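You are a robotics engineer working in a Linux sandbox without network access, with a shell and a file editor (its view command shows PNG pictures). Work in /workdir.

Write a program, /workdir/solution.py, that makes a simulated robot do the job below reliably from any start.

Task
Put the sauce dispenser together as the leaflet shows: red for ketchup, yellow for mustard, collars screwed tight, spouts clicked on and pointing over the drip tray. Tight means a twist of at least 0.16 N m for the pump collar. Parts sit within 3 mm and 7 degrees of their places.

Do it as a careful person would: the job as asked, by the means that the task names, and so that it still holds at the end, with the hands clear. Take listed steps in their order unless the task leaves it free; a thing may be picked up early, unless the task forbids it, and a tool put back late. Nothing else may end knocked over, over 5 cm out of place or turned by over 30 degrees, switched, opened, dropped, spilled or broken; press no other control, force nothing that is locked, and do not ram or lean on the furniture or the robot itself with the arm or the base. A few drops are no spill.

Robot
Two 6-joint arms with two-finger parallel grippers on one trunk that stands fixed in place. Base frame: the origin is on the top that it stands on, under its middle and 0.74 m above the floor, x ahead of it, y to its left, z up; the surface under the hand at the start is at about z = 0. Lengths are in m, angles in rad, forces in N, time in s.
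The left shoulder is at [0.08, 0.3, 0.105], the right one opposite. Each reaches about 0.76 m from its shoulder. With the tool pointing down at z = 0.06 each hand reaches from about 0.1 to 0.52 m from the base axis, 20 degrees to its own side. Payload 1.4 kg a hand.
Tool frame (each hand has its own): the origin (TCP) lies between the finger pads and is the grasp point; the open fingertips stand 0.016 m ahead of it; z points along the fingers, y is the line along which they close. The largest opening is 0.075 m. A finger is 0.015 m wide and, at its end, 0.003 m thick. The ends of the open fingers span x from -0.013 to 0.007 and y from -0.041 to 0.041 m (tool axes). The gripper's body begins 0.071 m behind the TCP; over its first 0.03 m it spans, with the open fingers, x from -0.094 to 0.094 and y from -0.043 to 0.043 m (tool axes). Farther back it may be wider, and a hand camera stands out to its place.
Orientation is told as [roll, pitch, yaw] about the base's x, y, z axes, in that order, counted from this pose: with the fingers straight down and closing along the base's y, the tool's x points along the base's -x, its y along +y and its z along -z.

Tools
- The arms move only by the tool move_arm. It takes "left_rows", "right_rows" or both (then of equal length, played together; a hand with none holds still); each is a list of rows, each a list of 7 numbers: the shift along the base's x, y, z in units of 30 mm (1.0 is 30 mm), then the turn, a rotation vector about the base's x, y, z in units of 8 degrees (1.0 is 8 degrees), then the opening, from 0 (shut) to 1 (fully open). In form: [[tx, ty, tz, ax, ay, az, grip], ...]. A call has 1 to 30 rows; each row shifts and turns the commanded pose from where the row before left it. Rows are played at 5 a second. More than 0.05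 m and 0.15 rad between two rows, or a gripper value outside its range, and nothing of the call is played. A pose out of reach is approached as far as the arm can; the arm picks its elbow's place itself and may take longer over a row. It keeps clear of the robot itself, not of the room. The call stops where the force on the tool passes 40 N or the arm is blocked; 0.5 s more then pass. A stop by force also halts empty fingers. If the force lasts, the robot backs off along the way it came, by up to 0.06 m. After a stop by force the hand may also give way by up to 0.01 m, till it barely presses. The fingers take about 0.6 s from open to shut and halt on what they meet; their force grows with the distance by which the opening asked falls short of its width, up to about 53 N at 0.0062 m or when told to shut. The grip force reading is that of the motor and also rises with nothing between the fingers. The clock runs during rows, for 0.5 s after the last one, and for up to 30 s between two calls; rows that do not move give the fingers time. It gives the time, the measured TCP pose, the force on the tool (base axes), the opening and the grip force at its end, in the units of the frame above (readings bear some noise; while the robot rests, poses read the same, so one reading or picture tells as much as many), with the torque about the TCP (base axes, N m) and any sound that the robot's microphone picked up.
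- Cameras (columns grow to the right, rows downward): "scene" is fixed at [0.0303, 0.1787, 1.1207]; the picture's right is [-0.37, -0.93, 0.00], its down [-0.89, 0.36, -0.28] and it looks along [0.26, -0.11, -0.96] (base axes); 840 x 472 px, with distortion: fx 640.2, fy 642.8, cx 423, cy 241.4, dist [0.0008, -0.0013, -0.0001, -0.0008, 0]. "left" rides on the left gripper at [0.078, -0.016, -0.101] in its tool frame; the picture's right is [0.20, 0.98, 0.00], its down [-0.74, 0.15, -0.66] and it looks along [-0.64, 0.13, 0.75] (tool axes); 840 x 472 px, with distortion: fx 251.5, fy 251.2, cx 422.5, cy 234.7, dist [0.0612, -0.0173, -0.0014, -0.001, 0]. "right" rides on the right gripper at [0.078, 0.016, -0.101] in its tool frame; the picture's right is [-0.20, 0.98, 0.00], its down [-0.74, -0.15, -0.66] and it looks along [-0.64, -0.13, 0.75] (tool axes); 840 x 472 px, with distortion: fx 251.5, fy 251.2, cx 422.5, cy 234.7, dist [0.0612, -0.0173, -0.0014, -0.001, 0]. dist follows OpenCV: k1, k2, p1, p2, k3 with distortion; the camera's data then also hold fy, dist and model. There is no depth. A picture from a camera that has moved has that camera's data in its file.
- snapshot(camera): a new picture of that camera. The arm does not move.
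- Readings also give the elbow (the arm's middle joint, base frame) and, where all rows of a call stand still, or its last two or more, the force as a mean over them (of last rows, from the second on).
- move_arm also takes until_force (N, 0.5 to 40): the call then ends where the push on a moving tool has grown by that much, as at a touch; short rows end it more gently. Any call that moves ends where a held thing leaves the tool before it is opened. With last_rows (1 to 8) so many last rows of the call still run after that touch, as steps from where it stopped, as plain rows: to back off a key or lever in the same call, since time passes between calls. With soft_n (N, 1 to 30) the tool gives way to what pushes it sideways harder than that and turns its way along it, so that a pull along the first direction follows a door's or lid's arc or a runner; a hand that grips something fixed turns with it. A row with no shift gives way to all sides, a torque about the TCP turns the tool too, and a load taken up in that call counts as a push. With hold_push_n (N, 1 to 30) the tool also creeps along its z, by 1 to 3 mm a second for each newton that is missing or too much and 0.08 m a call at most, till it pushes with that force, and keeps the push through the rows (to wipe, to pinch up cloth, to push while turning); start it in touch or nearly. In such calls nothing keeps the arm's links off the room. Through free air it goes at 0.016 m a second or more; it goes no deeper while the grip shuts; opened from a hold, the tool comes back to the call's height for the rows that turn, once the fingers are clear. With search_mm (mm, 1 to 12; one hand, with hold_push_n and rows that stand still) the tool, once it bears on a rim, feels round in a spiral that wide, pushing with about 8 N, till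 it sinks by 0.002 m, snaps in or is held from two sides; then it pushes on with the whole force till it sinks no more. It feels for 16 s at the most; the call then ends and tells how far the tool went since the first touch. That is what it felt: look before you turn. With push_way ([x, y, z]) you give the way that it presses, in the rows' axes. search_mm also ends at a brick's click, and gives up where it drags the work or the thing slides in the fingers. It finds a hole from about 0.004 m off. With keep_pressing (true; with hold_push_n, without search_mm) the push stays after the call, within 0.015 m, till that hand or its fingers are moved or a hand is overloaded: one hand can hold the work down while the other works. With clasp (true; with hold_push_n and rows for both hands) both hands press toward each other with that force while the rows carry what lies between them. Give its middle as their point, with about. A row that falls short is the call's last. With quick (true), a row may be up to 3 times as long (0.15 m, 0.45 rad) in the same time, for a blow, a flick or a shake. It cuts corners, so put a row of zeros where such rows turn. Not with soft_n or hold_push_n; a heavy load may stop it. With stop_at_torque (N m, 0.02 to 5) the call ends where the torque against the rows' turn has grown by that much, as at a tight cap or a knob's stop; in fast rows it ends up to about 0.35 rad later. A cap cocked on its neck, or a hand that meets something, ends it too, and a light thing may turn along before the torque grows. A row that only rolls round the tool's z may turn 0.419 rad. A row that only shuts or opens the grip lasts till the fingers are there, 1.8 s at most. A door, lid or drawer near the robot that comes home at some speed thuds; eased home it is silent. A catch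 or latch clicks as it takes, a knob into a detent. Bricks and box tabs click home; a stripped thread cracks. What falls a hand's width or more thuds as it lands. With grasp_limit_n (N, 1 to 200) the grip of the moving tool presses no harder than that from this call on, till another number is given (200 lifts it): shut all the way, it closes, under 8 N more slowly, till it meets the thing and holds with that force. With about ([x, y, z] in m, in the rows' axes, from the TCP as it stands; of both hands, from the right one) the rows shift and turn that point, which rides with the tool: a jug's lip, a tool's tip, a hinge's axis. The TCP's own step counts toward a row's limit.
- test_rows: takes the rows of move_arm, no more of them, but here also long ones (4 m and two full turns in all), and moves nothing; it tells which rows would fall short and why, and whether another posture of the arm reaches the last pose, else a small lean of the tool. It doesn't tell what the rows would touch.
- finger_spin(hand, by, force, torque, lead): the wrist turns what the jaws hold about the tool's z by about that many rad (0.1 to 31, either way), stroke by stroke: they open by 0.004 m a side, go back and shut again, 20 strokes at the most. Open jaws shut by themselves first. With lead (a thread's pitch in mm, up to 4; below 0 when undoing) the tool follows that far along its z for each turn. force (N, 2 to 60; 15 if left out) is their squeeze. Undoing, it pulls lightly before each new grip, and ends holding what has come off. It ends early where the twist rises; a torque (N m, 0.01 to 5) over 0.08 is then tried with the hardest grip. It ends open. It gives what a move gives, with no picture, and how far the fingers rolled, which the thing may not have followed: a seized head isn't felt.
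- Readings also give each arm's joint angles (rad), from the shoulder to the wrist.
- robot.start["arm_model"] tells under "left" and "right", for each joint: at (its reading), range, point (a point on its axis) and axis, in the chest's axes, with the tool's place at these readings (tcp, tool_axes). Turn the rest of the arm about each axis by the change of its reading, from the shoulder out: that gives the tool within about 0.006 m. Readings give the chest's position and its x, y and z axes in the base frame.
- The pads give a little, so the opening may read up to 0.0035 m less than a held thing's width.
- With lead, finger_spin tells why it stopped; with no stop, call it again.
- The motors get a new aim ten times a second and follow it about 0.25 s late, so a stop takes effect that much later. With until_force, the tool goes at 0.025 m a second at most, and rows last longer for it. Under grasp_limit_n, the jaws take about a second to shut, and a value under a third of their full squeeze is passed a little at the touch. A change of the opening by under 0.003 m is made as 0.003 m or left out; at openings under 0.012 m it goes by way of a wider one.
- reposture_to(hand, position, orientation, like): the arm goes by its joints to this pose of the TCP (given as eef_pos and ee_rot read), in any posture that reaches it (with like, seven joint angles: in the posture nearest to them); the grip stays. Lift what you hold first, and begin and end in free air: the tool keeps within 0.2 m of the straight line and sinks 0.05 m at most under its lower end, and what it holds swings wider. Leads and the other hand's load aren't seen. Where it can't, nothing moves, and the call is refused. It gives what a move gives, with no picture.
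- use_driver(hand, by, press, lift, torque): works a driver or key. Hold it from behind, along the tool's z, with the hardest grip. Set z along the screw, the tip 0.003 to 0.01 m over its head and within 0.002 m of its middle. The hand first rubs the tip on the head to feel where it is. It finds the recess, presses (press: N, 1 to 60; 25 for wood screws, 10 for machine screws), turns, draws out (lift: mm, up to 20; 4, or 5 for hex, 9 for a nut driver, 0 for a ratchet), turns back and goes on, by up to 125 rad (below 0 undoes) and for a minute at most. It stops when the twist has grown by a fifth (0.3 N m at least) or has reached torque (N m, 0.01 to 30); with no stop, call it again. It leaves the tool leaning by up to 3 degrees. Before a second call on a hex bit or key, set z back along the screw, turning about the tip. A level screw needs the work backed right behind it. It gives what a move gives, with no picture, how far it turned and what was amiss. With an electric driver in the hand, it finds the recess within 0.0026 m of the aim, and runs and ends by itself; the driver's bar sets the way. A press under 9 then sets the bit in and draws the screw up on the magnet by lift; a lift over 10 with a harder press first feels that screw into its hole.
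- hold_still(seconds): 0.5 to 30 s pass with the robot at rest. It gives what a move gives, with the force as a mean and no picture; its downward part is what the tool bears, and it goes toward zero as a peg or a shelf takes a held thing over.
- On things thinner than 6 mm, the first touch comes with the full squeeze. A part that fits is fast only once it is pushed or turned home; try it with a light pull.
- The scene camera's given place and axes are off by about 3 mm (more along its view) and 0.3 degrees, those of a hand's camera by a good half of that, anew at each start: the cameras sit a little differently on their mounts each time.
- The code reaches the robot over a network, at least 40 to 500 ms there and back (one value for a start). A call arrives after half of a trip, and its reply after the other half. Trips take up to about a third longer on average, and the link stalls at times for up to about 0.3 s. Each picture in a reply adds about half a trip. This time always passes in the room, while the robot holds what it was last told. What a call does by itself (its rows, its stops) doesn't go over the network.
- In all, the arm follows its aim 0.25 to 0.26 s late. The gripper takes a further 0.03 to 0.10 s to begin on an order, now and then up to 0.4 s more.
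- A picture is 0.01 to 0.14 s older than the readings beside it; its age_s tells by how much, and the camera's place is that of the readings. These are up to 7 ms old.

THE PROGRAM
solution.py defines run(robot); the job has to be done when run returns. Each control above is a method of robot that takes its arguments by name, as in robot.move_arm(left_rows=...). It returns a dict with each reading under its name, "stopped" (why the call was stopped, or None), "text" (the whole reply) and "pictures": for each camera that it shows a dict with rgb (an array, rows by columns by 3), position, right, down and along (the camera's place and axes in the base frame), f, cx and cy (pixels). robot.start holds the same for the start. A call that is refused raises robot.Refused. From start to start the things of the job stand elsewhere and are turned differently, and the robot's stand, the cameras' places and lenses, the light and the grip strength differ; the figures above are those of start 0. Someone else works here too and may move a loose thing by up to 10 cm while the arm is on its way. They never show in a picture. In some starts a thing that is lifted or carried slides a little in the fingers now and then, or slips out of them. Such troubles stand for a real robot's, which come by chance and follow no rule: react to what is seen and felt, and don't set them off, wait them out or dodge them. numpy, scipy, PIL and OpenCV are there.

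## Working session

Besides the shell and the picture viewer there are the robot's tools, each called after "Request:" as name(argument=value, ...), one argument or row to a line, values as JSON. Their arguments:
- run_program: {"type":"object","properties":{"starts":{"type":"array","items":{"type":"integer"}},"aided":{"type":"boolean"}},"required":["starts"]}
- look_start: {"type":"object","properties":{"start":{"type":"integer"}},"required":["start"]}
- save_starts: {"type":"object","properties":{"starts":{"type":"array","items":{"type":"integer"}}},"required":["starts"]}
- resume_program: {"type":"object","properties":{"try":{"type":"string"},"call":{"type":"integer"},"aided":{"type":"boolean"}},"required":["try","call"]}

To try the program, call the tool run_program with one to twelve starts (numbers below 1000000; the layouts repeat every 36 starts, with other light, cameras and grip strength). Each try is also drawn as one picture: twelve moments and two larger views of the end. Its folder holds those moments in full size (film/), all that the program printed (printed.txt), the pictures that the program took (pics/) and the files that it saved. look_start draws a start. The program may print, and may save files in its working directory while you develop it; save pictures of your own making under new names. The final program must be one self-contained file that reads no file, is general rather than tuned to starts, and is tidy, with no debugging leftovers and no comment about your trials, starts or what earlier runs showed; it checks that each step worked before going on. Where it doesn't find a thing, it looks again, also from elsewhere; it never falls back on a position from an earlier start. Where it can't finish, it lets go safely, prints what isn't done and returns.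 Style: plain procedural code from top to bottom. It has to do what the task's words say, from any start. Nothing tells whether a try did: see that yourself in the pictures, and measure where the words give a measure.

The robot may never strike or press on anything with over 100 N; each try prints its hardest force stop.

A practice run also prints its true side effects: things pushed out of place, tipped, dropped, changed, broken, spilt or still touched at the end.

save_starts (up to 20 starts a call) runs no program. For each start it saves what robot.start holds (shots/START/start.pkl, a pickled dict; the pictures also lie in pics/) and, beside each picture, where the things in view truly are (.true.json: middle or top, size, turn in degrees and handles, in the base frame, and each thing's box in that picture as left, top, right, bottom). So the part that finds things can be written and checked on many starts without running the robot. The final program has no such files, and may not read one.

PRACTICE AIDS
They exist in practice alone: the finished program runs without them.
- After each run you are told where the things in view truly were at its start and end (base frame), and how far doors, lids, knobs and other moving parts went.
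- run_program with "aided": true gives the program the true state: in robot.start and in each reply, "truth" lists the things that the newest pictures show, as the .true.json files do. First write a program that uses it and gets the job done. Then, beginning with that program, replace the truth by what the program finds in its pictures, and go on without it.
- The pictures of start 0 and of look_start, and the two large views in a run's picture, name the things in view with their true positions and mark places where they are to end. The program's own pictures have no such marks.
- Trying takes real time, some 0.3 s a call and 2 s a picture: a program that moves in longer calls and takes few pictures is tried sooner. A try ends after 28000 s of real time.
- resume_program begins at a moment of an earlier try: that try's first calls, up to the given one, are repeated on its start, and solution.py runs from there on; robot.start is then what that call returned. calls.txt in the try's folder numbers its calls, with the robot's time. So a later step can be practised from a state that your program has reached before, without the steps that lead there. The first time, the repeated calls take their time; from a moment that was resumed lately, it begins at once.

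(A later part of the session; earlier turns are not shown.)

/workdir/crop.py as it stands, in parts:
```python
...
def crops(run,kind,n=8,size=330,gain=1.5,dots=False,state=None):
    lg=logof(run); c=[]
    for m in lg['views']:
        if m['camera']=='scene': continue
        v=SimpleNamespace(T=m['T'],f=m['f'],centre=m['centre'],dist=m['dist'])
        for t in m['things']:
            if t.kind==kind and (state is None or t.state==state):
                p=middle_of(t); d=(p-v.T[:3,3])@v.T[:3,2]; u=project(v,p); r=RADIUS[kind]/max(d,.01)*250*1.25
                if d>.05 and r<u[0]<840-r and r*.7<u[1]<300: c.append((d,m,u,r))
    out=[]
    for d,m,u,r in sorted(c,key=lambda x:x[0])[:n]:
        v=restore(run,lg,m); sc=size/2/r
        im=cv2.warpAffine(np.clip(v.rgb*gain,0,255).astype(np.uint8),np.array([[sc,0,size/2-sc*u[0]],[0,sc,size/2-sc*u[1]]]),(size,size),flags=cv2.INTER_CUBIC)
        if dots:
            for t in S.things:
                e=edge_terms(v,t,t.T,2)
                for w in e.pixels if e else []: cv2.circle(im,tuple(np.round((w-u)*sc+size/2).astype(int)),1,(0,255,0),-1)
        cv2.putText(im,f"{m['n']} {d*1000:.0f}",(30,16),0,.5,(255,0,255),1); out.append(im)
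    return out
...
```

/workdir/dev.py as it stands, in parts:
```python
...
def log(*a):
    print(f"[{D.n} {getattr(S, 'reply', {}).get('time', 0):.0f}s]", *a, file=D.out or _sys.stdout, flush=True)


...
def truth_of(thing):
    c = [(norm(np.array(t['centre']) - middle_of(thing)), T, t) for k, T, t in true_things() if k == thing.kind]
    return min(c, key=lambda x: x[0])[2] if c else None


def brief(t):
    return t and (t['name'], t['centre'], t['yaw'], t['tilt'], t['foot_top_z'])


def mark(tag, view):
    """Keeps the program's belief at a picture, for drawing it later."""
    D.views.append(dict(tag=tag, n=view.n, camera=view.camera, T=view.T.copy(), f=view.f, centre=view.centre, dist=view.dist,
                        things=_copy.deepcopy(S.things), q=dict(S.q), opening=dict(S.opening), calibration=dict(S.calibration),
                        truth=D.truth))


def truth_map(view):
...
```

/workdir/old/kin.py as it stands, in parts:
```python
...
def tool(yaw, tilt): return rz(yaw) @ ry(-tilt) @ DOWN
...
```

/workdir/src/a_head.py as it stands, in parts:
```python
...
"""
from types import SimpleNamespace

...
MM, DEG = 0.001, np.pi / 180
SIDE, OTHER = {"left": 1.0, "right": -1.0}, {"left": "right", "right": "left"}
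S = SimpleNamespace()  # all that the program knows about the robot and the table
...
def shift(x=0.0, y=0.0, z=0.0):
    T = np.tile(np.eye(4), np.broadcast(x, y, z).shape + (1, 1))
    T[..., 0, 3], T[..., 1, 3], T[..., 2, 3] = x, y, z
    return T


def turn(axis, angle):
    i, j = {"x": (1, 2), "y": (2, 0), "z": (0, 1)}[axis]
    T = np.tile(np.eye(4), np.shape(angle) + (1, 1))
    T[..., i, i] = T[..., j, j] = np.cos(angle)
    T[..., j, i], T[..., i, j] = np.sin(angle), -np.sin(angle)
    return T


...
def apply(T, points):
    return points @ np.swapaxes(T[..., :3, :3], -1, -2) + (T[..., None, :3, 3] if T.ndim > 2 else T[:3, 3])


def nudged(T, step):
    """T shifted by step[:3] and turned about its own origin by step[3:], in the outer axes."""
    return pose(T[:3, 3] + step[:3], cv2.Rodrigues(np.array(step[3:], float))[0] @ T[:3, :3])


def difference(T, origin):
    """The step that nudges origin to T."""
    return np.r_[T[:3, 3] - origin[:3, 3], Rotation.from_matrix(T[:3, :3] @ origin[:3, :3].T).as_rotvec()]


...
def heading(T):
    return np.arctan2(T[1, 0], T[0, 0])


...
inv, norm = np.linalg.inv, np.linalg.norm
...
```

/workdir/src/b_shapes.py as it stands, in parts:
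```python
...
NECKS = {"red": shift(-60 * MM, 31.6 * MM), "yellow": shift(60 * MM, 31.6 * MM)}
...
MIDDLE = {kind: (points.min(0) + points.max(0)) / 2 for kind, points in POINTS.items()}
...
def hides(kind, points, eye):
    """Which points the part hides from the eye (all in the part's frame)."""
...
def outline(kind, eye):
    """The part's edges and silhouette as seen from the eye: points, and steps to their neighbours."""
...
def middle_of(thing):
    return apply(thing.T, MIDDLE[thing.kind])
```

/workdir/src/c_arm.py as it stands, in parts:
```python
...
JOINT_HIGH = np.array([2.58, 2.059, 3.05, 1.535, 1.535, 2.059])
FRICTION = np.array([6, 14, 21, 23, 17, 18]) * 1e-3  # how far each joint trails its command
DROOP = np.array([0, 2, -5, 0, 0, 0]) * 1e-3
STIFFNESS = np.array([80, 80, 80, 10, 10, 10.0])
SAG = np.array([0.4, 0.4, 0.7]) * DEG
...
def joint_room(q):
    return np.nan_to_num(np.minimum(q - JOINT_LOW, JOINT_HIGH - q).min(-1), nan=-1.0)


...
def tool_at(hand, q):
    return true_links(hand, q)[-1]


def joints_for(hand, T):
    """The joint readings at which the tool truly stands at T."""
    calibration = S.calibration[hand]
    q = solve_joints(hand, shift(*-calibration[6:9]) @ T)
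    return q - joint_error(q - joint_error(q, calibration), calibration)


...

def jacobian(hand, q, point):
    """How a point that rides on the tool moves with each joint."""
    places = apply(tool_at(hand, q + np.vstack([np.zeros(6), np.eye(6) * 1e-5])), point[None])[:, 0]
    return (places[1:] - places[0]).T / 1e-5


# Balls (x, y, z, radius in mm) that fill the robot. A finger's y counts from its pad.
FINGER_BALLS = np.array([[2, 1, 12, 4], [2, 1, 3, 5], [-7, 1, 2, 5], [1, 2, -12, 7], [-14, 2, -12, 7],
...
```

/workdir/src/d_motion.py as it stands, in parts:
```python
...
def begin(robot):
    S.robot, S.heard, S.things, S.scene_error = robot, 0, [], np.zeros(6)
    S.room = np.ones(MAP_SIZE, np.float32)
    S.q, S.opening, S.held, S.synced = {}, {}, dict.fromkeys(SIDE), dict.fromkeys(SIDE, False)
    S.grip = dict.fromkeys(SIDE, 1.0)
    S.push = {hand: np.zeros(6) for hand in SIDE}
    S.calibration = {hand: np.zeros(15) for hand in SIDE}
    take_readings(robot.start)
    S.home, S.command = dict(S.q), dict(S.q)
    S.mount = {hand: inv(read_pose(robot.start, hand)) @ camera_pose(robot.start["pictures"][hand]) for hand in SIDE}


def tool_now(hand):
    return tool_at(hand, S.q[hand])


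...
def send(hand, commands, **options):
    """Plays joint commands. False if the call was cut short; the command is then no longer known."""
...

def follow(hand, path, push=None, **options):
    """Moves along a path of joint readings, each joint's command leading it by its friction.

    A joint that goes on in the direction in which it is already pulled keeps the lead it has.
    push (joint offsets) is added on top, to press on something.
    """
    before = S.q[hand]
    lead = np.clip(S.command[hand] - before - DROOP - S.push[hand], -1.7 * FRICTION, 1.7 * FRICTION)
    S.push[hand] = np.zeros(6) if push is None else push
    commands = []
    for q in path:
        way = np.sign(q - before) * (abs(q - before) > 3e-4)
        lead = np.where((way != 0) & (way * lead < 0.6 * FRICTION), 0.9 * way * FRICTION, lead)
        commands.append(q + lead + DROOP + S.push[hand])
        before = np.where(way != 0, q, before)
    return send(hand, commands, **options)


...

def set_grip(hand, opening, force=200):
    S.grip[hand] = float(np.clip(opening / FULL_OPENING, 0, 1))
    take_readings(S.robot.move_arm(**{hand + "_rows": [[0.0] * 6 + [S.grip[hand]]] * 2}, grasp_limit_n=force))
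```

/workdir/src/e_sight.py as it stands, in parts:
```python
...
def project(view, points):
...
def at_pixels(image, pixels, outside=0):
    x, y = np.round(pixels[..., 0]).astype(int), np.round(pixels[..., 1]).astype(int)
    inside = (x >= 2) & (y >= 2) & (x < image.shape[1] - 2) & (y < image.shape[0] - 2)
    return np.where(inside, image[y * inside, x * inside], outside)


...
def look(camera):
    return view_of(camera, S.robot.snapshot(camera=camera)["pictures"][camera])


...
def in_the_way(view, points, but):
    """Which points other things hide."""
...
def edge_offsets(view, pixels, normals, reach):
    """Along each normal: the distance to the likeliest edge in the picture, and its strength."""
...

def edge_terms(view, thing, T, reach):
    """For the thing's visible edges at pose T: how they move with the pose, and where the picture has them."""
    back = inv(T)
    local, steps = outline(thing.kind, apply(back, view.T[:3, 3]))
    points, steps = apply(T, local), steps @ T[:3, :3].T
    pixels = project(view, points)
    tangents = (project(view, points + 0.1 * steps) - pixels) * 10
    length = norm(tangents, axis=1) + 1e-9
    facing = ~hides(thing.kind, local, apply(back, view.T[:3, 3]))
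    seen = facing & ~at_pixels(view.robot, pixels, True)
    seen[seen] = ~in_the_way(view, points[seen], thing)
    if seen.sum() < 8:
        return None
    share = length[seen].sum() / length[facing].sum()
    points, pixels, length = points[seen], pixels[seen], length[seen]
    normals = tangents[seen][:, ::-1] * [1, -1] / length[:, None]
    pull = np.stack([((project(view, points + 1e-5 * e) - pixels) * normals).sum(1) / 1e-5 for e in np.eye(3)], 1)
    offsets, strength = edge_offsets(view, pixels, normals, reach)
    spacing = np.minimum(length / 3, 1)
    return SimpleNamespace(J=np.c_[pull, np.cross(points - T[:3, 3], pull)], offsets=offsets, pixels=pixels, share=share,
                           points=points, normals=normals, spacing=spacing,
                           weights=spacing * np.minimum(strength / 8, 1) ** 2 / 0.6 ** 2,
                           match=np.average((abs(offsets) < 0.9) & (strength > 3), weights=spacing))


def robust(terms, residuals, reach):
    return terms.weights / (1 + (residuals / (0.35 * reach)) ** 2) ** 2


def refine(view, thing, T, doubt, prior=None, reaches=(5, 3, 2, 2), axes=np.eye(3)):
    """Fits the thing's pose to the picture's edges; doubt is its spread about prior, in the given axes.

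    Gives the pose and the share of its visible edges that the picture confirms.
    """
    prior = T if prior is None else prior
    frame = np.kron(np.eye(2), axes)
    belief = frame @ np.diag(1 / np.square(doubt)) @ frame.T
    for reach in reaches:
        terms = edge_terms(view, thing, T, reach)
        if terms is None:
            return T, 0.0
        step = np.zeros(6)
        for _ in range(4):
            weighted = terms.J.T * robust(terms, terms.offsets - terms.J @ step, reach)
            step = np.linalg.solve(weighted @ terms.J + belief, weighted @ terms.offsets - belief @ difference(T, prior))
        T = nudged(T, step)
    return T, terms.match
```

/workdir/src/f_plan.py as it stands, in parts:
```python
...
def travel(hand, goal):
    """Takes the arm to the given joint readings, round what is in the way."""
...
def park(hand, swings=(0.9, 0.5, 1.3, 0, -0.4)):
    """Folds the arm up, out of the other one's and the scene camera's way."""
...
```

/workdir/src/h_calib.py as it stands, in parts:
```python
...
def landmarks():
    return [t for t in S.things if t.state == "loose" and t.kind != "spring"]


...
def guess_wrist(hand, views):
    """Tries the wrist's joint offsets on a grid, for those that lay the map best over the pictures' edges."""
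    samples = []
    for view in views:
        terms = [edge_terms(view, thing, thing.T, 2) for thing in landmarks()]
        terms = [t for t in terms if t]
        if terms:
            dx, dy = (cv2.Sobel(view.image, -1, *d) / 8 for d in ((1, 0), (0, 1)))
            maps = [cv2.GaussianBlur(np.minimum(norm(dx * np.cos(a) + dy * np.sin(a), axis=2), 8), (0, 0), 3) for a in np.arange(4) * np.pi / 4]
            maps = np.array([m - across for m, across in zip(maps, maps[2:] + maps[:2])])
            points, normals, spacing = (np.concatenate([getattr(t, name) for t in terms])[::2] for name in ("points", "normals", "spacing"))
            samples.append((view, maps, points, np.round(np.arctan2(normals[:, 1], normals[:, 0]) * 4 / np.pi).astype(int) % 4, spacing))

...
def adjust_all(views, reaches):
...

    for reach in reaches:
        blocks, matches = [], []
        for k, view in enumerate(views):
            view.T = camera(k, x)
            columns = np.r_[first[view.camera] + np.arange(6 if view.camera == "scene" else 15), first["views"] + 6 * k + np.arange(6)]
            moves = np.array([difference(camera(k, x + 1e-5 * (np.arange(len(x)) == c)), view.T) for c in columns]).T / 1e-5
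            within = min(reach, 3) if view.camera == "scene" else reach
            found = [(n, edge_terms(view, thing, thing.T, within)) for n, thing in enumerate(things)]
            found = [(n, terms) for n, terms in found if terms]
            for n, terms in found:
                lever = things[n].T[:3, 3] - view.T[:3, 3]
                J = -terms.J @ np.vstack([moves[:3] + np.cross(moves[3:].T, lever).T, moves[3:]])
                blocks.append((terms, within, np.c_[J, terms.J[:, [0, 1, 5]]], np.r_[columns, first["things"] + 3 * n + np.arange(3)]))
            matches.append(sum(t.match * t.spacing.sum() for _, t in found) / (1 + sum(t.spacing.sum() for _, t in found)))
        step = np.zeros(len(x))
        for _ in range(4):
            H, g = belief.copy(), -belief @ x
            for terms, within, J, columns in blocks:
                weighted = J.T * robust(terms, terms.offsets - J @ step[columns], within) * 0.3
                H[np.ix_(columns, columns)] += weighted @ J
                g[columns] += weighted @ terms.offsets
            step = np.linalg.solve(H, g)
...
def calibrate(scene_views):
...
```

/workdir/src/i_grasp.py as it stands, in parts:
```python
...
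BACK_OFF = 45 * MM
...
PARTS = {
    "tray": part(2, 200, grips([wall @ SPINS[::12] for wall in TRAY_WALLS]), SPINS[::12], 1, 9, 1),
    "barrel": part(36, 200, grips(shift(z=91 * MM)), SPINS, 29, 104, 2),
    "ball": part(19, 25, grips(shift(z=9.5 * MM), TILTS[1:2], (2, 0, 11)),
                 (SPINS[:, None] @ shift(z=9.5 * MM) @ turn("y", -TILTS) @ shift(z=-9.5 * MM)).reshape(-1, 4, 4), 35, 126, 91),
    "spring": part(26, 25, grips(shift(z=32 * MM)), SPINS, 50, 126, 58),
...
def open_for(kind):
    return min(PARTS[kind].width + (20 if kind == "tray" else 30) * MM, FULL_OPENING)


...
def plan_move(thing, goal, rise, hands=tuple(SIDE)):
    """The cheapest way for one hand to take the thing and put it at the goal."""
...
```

View /workdir/v/a.png

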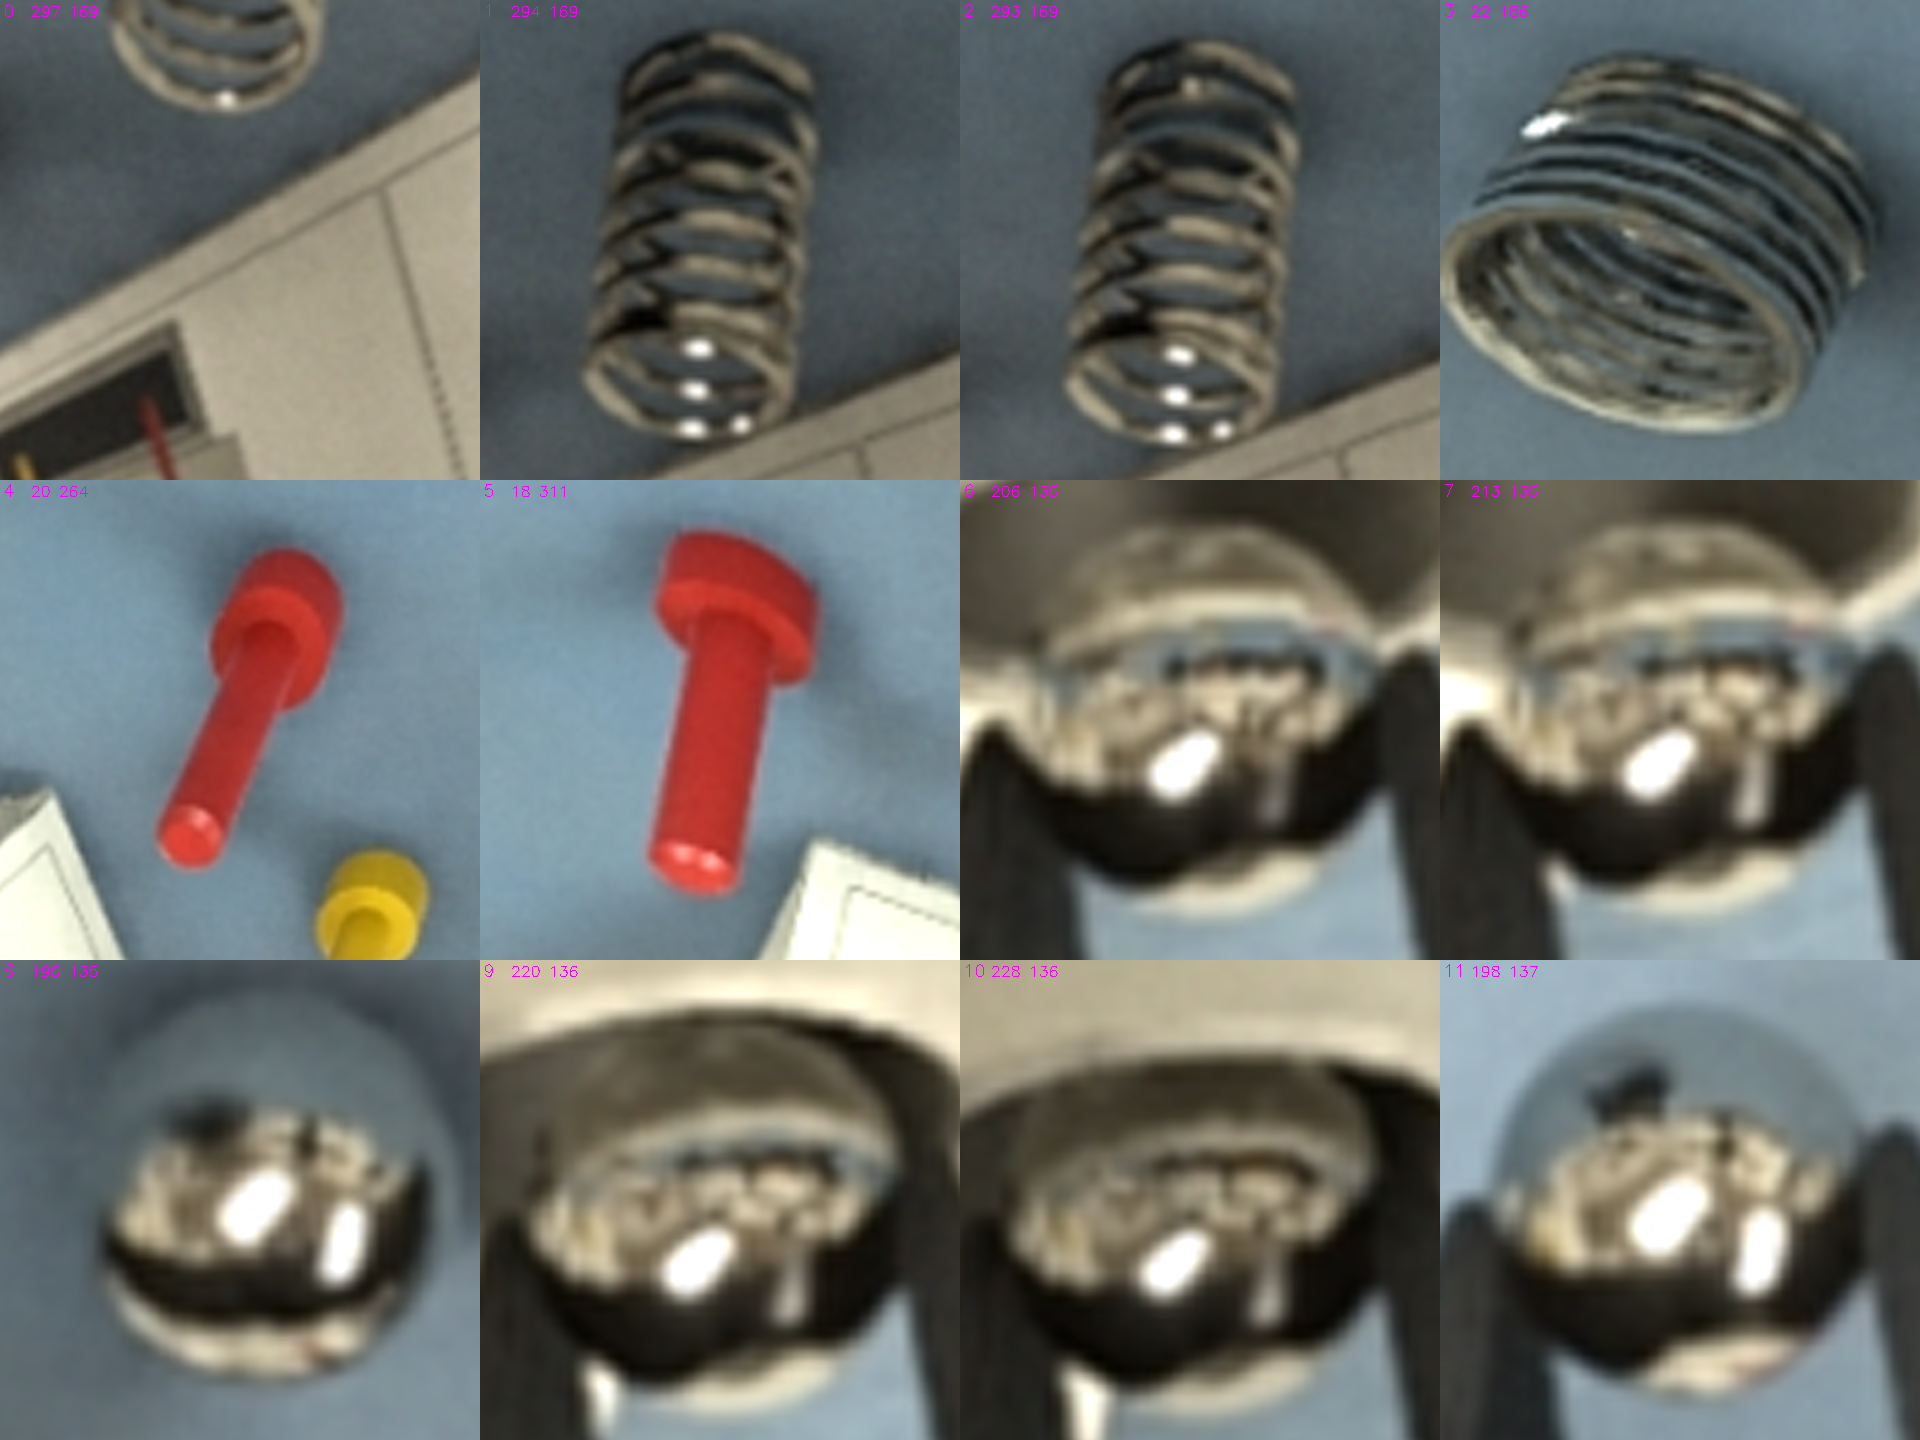

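```bash
cd /workdir; python - <<'EOF'
p='/workdir/src/c_arm.py'; s=open(p).read()
s=s.replace('''FRICTION = np.array([6, 14, 21, 23, 17, 18]) * 1e-3  # how far each joint trails its command
DROOP = np.array([0, 2, -5, 0, 0, 0]) * 1e-3
''','''FRICTION = np.array([6.5, 22, 17, 22, 15, 11]) * 1e-3  # how far a moving joint trails its command
DROOP = np.array([0, -4, 1, -1, 0, 0]) * 1e-3  # where the command lies when friction bears nothing
KICK = np.array([14, 40, 31, 39, 30, 24]) * 1e-3  # the short pulse that just frees a joint
JUMP = np.array([3, 3.5, 4, 2.5, 2, 2.5]) * 1e-3  # how unevenly it then moves
''')
old=s[s.index("def jacobian"):s.index("# Balls (x")]
s=s.replace(old,'''def jacobian(hand, point):
    """How a point that rides on the tool shifts and turns with each joint."""
    frames = tool_at(hand, S.q[hand] + np.vstack([np.zeros(6), np.eye(6) * 1e-5])) @ shift(*point)
    return np.array([difference(T, frames[0]) for T in frames[1:]]).T / 1e-5


''')
open(p,'w').write(s)
p='/workdir/src/a_head.py'; s=open(p).read()
s=s.replace("from types import","from itertools import combinations\nfrom types import")
open(p,'w').write(s)
p='/workdir/src/d_motion.py'; s=open(p).read()
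s=s.replace("    S.push = {hand: np.zeros(6) for hand in SIDE}\n","    S.kick = {hand: np.array([KICK, KICK]) for hand in SIDE}\n")
old=s[s.index("def follow"):s.index("def set_grip")]
s=s.replace(old,'''def follow(hand, path, push=0.0):
    """Moves along a path of joint readings, each command leading its joint by the friction.

    The last command lies where friction holds the joints best. push is added to all commands.
    """
    before, lead, commands = S.q[hand], np.zeros(6), []
    for q in path:
        moving = abs(q - before) > 2.5e-3
        lead = np.where(moving, np.sign(q - before) * FRICTION, lead)
        before = np.where(moving, q, before)
        commands.append(q + lead)
    return send(hand, np.array(commands + [commands[-1], path[-1]]) + DROOP + push)


def line_to(hand, goal, step=12 * MM):
    """Joint readings along the straight line to the goal, or None if it leaves the arm's reach."""
    start = tool_now(hand)
    whole = difference(goal, start)
    count = int(max(norm(whole[:3]) / step, norm(whole[3:]) / (6 * step))) + 1
    path = joints_for(hand, np.array([nudged(start, whole * min(k / (count - 0.6), 1)) for k in range(1, count + 1)]))
    return path if joint_room(path).min() > -0.03 else None


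def glide(hand, goal, step=12 * MM):
    path = line_to(hand, goal, step)
    return path is not None and follow(hand, path)


def pulse(hand, steps):
    """Jogs joints by small steps: a short command past their stiction, then back to rest."""
    start, way = S.q[hand], np.sign(steps)
    which = (way > 0).astype(int), np.arange(6)
    rest = start + DROOP + steps
    send(hand, [rest + way * S.kick[hand][which], rest])
    short = (start + steps - S.q[hand]) * way
    S.kick[hand][which] = np.clip(S.kick[hand][which] + np.clip(0.8 * short, -4e-3, 4e-3), 0.6 * KICK, 1.6 * KICK)


JOINT_SETS = [list(joints) for n in (1, 2, 3, 4) for joints in combinations(range(6), n)]


def trim(hand, goal, point, weights):
    """Brings a point of the tool nearer to where the goal pose has it, by the joints that do so most surely.

    weights (6x6) says how much each part of the error matters.
    """
    J = weights @ jacobian(hand, point)
    wanted = weights @ difference(goal @ shift(*point), tool_now(hand) @ shift(*point))
    options = []
    for joints in JOINT_SETS:
        steps = np.zeros(6)
        steps[joints] = np.linalg.lstsq(J[:, joints], wanted, rcond=None)[0]
        scatter = norm(J, axis=0) * (steps != 0) * (JUMP + 0.2 * abs(steps))
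        options.append((norm(J @ steps - wanted) ** 2 + 0.5 * scatter @ scatter, steps))
    steps = min(options, key=lambda option: option[0])[1]
    pulse(hand, steps * min(1, 0.03 / abs(steps).max()))


def settle(hand, goal, within=1.5 * MM, tries=6):
    """Brings the tool to the goal by its readings. True if it gets that close."""
    weights = np.diag([1, 1, 1, 0.03, 0.03, 0.03])
    for attempt in range(tries + 1):
        miss = norm(weights @ difference(goal, tool_now(hand)))
        if miss < within or attempt == tries:
            return miss < within
        if miss > 9 * MM:
            glide(hand, goal)
        else:
            trim(hand, goal, np.zeros(3), weights)


''')
open(p,'w').write(s)
p='/workdir/src/e_sight.py'; s=open(p).read()
old=s[s.index("def refine"):]
s=s.replace(old,'''def refine(view, thing, T, doubt, prior=None, reaches=(5, 3, 2, 2), axes=np.eye(3)):
    """Fits the thing's pose to the picture's edges; doubt is its spread about prior, in the given axes.

    The dispenser is fitted together with the parts on it. Gives the pose, and the share of the
    visible edges that the picture confirms.
    """
    prior = T if prior is None else prior
    frame = np.kron(np.eye(2), axes)
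    belief = frame @ np.diag(1 / np.square(doubt)) @ frame.T
    members = [(thing, np.eye(4))] + [(t, t.seat) for t in S.things if t.state == "fitted" and thing.kind == "dispenser"]
    kept, match = [member.T for member, _ in members], 0.0
    for reach in reaches:
        for member, seat in members:
            member.T = T @ seat
        found = [terms for terms in (edge_terms(view, member, T[:3, 3], reach) for member, _ in members) if terms]
        if not found:
            break
        terms = SimpleNamespace(**{name: np.concatenate([getattr(t, name) for t in found]) for name in vars(found[0])})
        step = np.zeros(6)
        for _ in range(4):
            weighted = terms.J.T * robust(terms, terms.offsets - terms.J @ step, reach)
            step = np.linalg.solve(weighted @ terms.J + belief, weighted @ terms.offsets - belief @ difference(T, prior))
        T, match = nudged(T, step), confirmed([terms])
    for (member, _), before in zip(members, kept):
        member.T = before
    return T, match
''')
old=s[s.index("def edge_terms"):s.index("def robust")]
s=s.replace(old,'''def edge_terms(view, thing, pivot, reach):
    """For the thing's visible edges: how they move as it shifts and turns about the pivot, and where the picture has them."""
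    eye = apply(inv(thing.T), view.T[:3, 3])
    local, steps = outline(thing.kind, eye)
    points, steps = apply(thing.T, local), steps @ thing.T[:3, :3].T
    pixels = project(view, points)
    seen = ~at_pixels(view.robot, pixels, True)
    seen[seen] = ~hides(thing.kind, local[seen], eye)
    seen[seen] = ~in_the_way(view, points[seen], thing)
    if seen.sum() < 8:
        return None
    points, pixels = points[seen], pixels[seen]
    tangents = (project(view, points + 0.1 * steps[seen]) - pixels) * 10
    length = norm(tangents, axis=1) + 1e-9
    normals = tangents[:, ::-1] * [1, -1] / length[:, None]
    pull = np.stack([((project(view, points + 1e-5 * e) - pixels) * normals).sum(1) / 1e-5 for e in np.eye(3)], 1)
    offsets, strength = edge_offsets(view, pixels, normals, reach)
    return SimpleNamespace(J=np.c_[pull, np.cross(points - pivot, pull)], offsets=offsets, strength=strength,
                           points=points, pixels=pixels, normals=normals, spacing=np.minimum(length / 3, 1))


def confirmed(found):
    """The share of the expected edges that the picture shows."""
    return sum(t.spacing @ ((abs(t.offsets) < 0.9) & (t.strength > 2.5)) for t in found) / (1 + sum(t.spacing.sum() for t in found))


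''')
s=s.replace("    return terms.weights / (1 + (residuals / (0.35 * reach)) ** 2) ** 2","    return terms.spacing * np.minimum(terms.strength / 8, 1) ** 2 / 0.6 ** 2 / (1 + (residuals / (0.35 * reach)) ** 2) ** 2")
open(p,'w').write(s)
p='/workdir/src/h_calib.py'; s=open(p).read()
s=s.replace("edge_terms(view, thing, thing.T, 2)","edge_terms(view, thing, thing.T[:3, 3], 2)").replace("edge_terms(view, thing, thing.T, within)","edge_terms(view, thing, thing.T[:3, 3], within)")
s=s.replace("matches.append(sum(t.match * t.spacing.sum() for _, t in found) / (1 + sum(t.spacing.sum() for _, t in found)))","matches.append(confirmed([terms for _, terms in found]))")
s=s.replace('t.kind != "spring"]','t.kind not in ("spring", "ball")]')
open(p,'w').write(s)
for p in ('show.py','crop.py'):
    s=open(p).read(); open(p,'w').write(s.replace("edge_terms(v,t,t.T,2)","edge_terms(v,t,t.T[:3,3],2)"))
p='/workdir/src/i_grasp.py'; s=open(p).read()
s=s.replace("SPINS[::12], 1, 9, 1)","SPINS[::12], 4, 10, 1)").replace("35, 126, 91)","33.5, 126, 92)")
open(p,'w').write(s)
EOF
cat > exp.py <<'EOF'
def see_loose(hand, thing, tag):
    view = look(hand)
    T, match = refine(view, thing, thing.T, [5*MM,5*MM,1*MM,.3*DEG,.3*DEG,5*DEG], reaches=(8,5,3,2,2))
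    log('  see', tag, thing.kind, round(match,2), difference(T, thing.T)[:3]/MM, 'truth err', (apply(T,MIDDLE[thing.kind])-truth_of(thing)['centre'])/MM)
    if thing.kind not in ('ball',): thing.T = T
    mark(tag, view)

def see_held(view, thing):
    hand=view.camera; tool=tool_now(hand)
    T, match = refine(view, thing, thing.T, [1.5*MM]*3+[.5*DEG,2*DEG,.5*DEG], prior=tool@thing.taken, axes=tool[:3,:3], reaches=(5,3,2,2))
    thing.T, thing.in_hand = T, inv(tool)@T
    d=difference(inv(tool)@T,thing.taken)
    return f"held {match:.2f} {d[:3]/MM} {d[4]/DEG:.1f} te {(middle_of(thing)-truth_of(thing)['centre'])/MM}"

def see_dispenser(view):
    d=S.dispenser
    T, match = refine(view, d, d.T, [3*MM,3*MM,2*MM,.4*DEG,.4*DEG,.5*DEG], prior=shift(*d.T[:2,3])@turn('z',heading(d.T)), reaches=(10,6,4,2,2))
    d.T=T
    for t in S.things:
        if t.state=='fitted': t.T=T@t.seat
    return f"disp {match:.2f} te {(middle_of(d)-truth_of(d)['centre'])/MM}"

def pick(plan, thing):
    hand, how = plan.hand, PARTS[thing.kind]
    park(OTHER[hand])
    set_grip(hand, open_for(thing.kind))
    assert travel(hand, joints_for(hand, thing.T @ plan.hold @ shift(z=-BACK_OFF)))
    see_loose(hand, thing, 'pre')
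    settle(hand, thing.T @ plan.hold @ shift(z=-BACK_OFF), within=4*MM)
    glide(hand, thing.T @ plan.hold @ shift(z=-2*MM))
    log('  arrived', difference(thing.T @ plan.hold,tool_now(hand))[:3]/MM)
    see_loose(hand, thing, 'at')
    log('  settle', settle(hand, thing.T @ plan.hold), difference(thing.T @ plan.hold,tool_now(hand))[:3]/MM)
    set_grip(hand, 0, how.force)
    log('  closed', S.opening[hand], S.reply[hand+'_grasp_force'])
    assert S.opening[hand]>how.width-.005
    in_hand = inv(tool_now(hand)) @ thing.T
    off = apply(in_hand, plan.hold[:3,3])
    in_hand = shift(y=-off[1]) @ in_hand
    thing.in_hand = thing.taken = in_hand; thing.state='held'; S.held[hand]=thing
    glide(hand, shift(z=35*MM) @ tool_now(hand))
    view=look(hand); log('  ',see_held(view, thing)); mark('lifted', view)

def release(hand):
    thing=S.held[hand]
    set_grip(hand, open_for(thing.kind))
    S.held[hand]=None; thing.state='fitted'
    glide(hand, tool_now(hand) @ shift(z=-BACK_OFF))

def fit(thing, seat, offsets=()):
    how=PARTS[thing.kind]
    up = how.entry-how.seat-how.release+10*MM
    plan=plan_move(thing, S.dispenser.T@seat@shift(z=how.seat+how.release), up)
    hand=plan.hand
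    log('PLAN',thing.kind,hand,round(plan.cost,2),'tilt',np.arccos(-plan.put[2,2])/DEG, joints_for(hand,plan.put))
    if not np.isfinite(plan.cost): return
    pick(plan, thing)
    spun = inv(S.dispenser.T@seat@shift(z=how.seat+how.release)) @ plan.put @ inv(plan.hold)
    foot=lambda: thing.in_hand@inv(spun)
    out=np.r_[plan.put[:2,2],0]; out/=norm(out)+1e-9; across=np.cross([0,0,1],out)
    where=lambda: (lambda d: np.array([d@out,d@across,d[2]])/MM)((tool_now(hand)@foot())[:3,3]-(S.dispenser.T@seat@shift(z=how.entry))[:3,3])
    goal=lambda z,off=np.zeros(3): shift(*off)@S.dispenser.T@seat@shift(z=z)@inv(foot())
    assert travel(hand, joints_for(hand, goal(how.entry+22*MM)))
    view=look(hand); log('  ',see_dispenser(view),see_held(view,thing),where()); mark('high',view)
    for o in list(offsets)+[(0,0)]:
        off=(o[0]*out+o[1]*across)*MM
        glide(hand,goal(how.entry+7*MM,off))
        for k in range(14):
            view=look(hand); txt=see_dispenser(view),see_held(view,thing); mark('hover',view)
            arc=jacobian(hand,foot()[:3,3])[:3,1]; slope=arc/arc[2]
            W=np.diag([1,1,.2]+[.09 if thing.kind=='tray' else .015]*3); W[:2,2]=-slope[:2]
            g=shift(*slope*4*MM)@goal(how.entry,off)
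            e=W@difference(g@foot(),tool_now(hand)@foot())
            if k==0: log('  ',*txt)
            log('    ',k,where(),e/MM)
            if norm(e[:2])<(1.5 if thing.kind=='ball' else .4)*MM and norm(e[2:])<.7*MM: break
            trim(hand,g,foot()[:3,3],W)
        log('  ',*txt)
        if thing.kind=='ball': break
        w0=where(); tr=[]
        for k in range(6):
            send(hand,[S.q[hand]+DROOP+np.eye(6)[1]*(FRICTION[1]+(.012 if k<4 else .03))]*2); tr.append(round(where()[2],1))
            if where()[2]<-6: break
        view=look(hand); txt=see_dispenser(view),see_held(view,thing); mark('down',view)
        log('  OFFSET',o,'from',w0,'to',where(),tr,*txt)
        if o!=(0,0): glide(hand,shift(z=(9-where()[2])*MM)@tool_now(hand))
    if thing.kind!='ball':
        for k in range(8):
            z=where()[2]*MM+how.entry; left=z-how.seat-how.release
            if left<1.5*MM: break
            glide(hand,goal(z-min(left,15*MM)),5*MM); log('    lower',where(),S.reply[hand+'_force'])
            if z-(where()[2]*MM+how.entry)<.3*min(left,15*MM): log('  BLOCKED'); break
    thing.seat=seat@shift(z=how.seat)
    release(hand); thing.T=S.dispenser.T@thing.seat
    view=look(hand); log('  ',see_dispenser(view)); mark('left',view)
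    log('RESULT',brief(truth_of(thing)))

def start(robot):
    begin(robot)
    truth_map(None)
    for h in SIDE: park(h)
    calibrate([look('scene')])

def run(robot):
    start(robot)
    fit(next(t for t in S.things if t.kind=='tray'), shift(y=-51.5*MM))
    O=[(3.5,0),(-3.5,0),(0,3.5),(0,-3.5),(2.5,0),(-2.5,0),(0,2.5),(0,-2.5),(1.5,0),(-1.5,0),(0,1.5),(0,-1.5)]
    for kind in ('barrel','ball','spring','plunger'):
        for c,t in zip(NECKS,[t for t in S.things if t.kind==kind]):
            fit(t,NECKS[c],O if c=='yellow' and kind!='ball' else ())
EOF
python build.py dev exp.py
```

```text
1173 lines
```

Request:
run_program(
  starts=[21],
  aided=true,
)

```text
start 21: the program ran to its end; ended at 689 s after 733 calls; force stops 0; side effects: sw plunger0 is still touched; picture: runs/012_start21/film.png
truly, at the start (base frame, m): sauce dispenser middle [0.317, 0.068, 0.052], turned -91.0 degrees; drip tray middle [0.469, 0.403, 0.011], turned 102.0 degrees; pump barrel middle [0.15, 0.023, 0.049], turned -12.0 degrees; valve ball middle [0.448, -0.044, 0.01], turned 118.0 degrees; pump spring middle [0.192, 0.181, 0.02], turned 172.0 degrees; pump plunger middle [0.323, -0.182, 0.04], turned -66.0 degrees; pump barrel middle [0.408, -0.111, 0.049], turned -60.0 degrees; valve ball middle [0.515, -0.234, 0.01], turned -29.0 degrees; pump spring middle [0.439, 0.239, 0.02], turned 16.0 degrees; pump plunger middle [0.444, 0.13, 0.04], turned -131.0 degrees; pump collar middle [0.138, 0.42, 0.02], turned -161.0 degrees; pump spout middle [0.25, 0.293, 0.015], turned 177.0 degrees; pump collar middle [0.217, -0.119, 0.02], turned 94.0 degrees; pump spout middle [0.462, -0.323, 0.015], turned 95.0 degrees; ball rest middle [0.43, -0.21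, 0.007], turned -90.0 degrees; leaflet middle [0.658, 0.093, 0.133], turned -92.0 degrees
truly, at the end (base frame, m): sauce dispenser middle [0.317, 0.068, 0.052], turned -91.0 degrees; drip tray middle [0.265, 0.064, 0.019], turned 89.0 degrees; pump barrel middle [0.35, 0.127, 0.078], turned 30.0 degrees; pump spring middle [0.271, 0.091, 0.024], turned -179.0 degrees; pump plunger middle [0.346, 0.125, 0.179], turned -30.0 degrees; pump barrel middle [0.348, 0.007, 0.078], turned -47.0 degrees; pump spring middle [0.354, 0.001, 0.138], turned 33.0 degrees; pump plunger middle [0.444, 0.13, 0.04], turned -131.0 degrees; pump collar middle [0.138, 0.42, 0.02], turned -161.0 degrees; pump spout middle [0.25, 0.293, 0.015], turned 177.0 degrees; pump collar middle [0.217, -0.119, 0.02], turned 94.0 degrees; pump spout middle [0.462, -0.323, 0.015], turned 95.0 degrees; leaflet middle [0.658, 0.093, 0.133], turned -92.0 degrees; ball rest middle [0.43, -0.21, 0.007], turned -90.0 degrees
solution.py:511: RuntimeWarning: invalid value encountered in cast
  cv2.fillConvexPoly(mask, cv2.convexHull(np.round(pixels * 16).astype(np.int32)), 1, shift=4)
^^^^^^^^^^^^^^^^^^^^^^^^^^^^^^^^^^^^^^^^^^^^^^^^^^^^^^
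  File "solution.py", line 635, in <genexpr>
    found = [terms for terms in (edge_terms(view, member, T[:3, 3], reach) for member, _ in members) if terms]
                                 ~~~~~~~~~~^^^^^^^^^^^^^^^^^^^^^^^^^^^^^^^
  File "solution.py", line 594, in edge_terms
    local, steps = outline(thing.kind, eye)
                   ~~~~~~~^^^^^^^^^^^^^^^^^
  File "solution.py", line 203, in outline
    n = min(int(norm(b - a) / (2.5 * MM)), 40)
            ~~~^^^^^^^^^^^^^^^^^^^^^^^^^^
ValueError: cannot convert float NaN to integer
```

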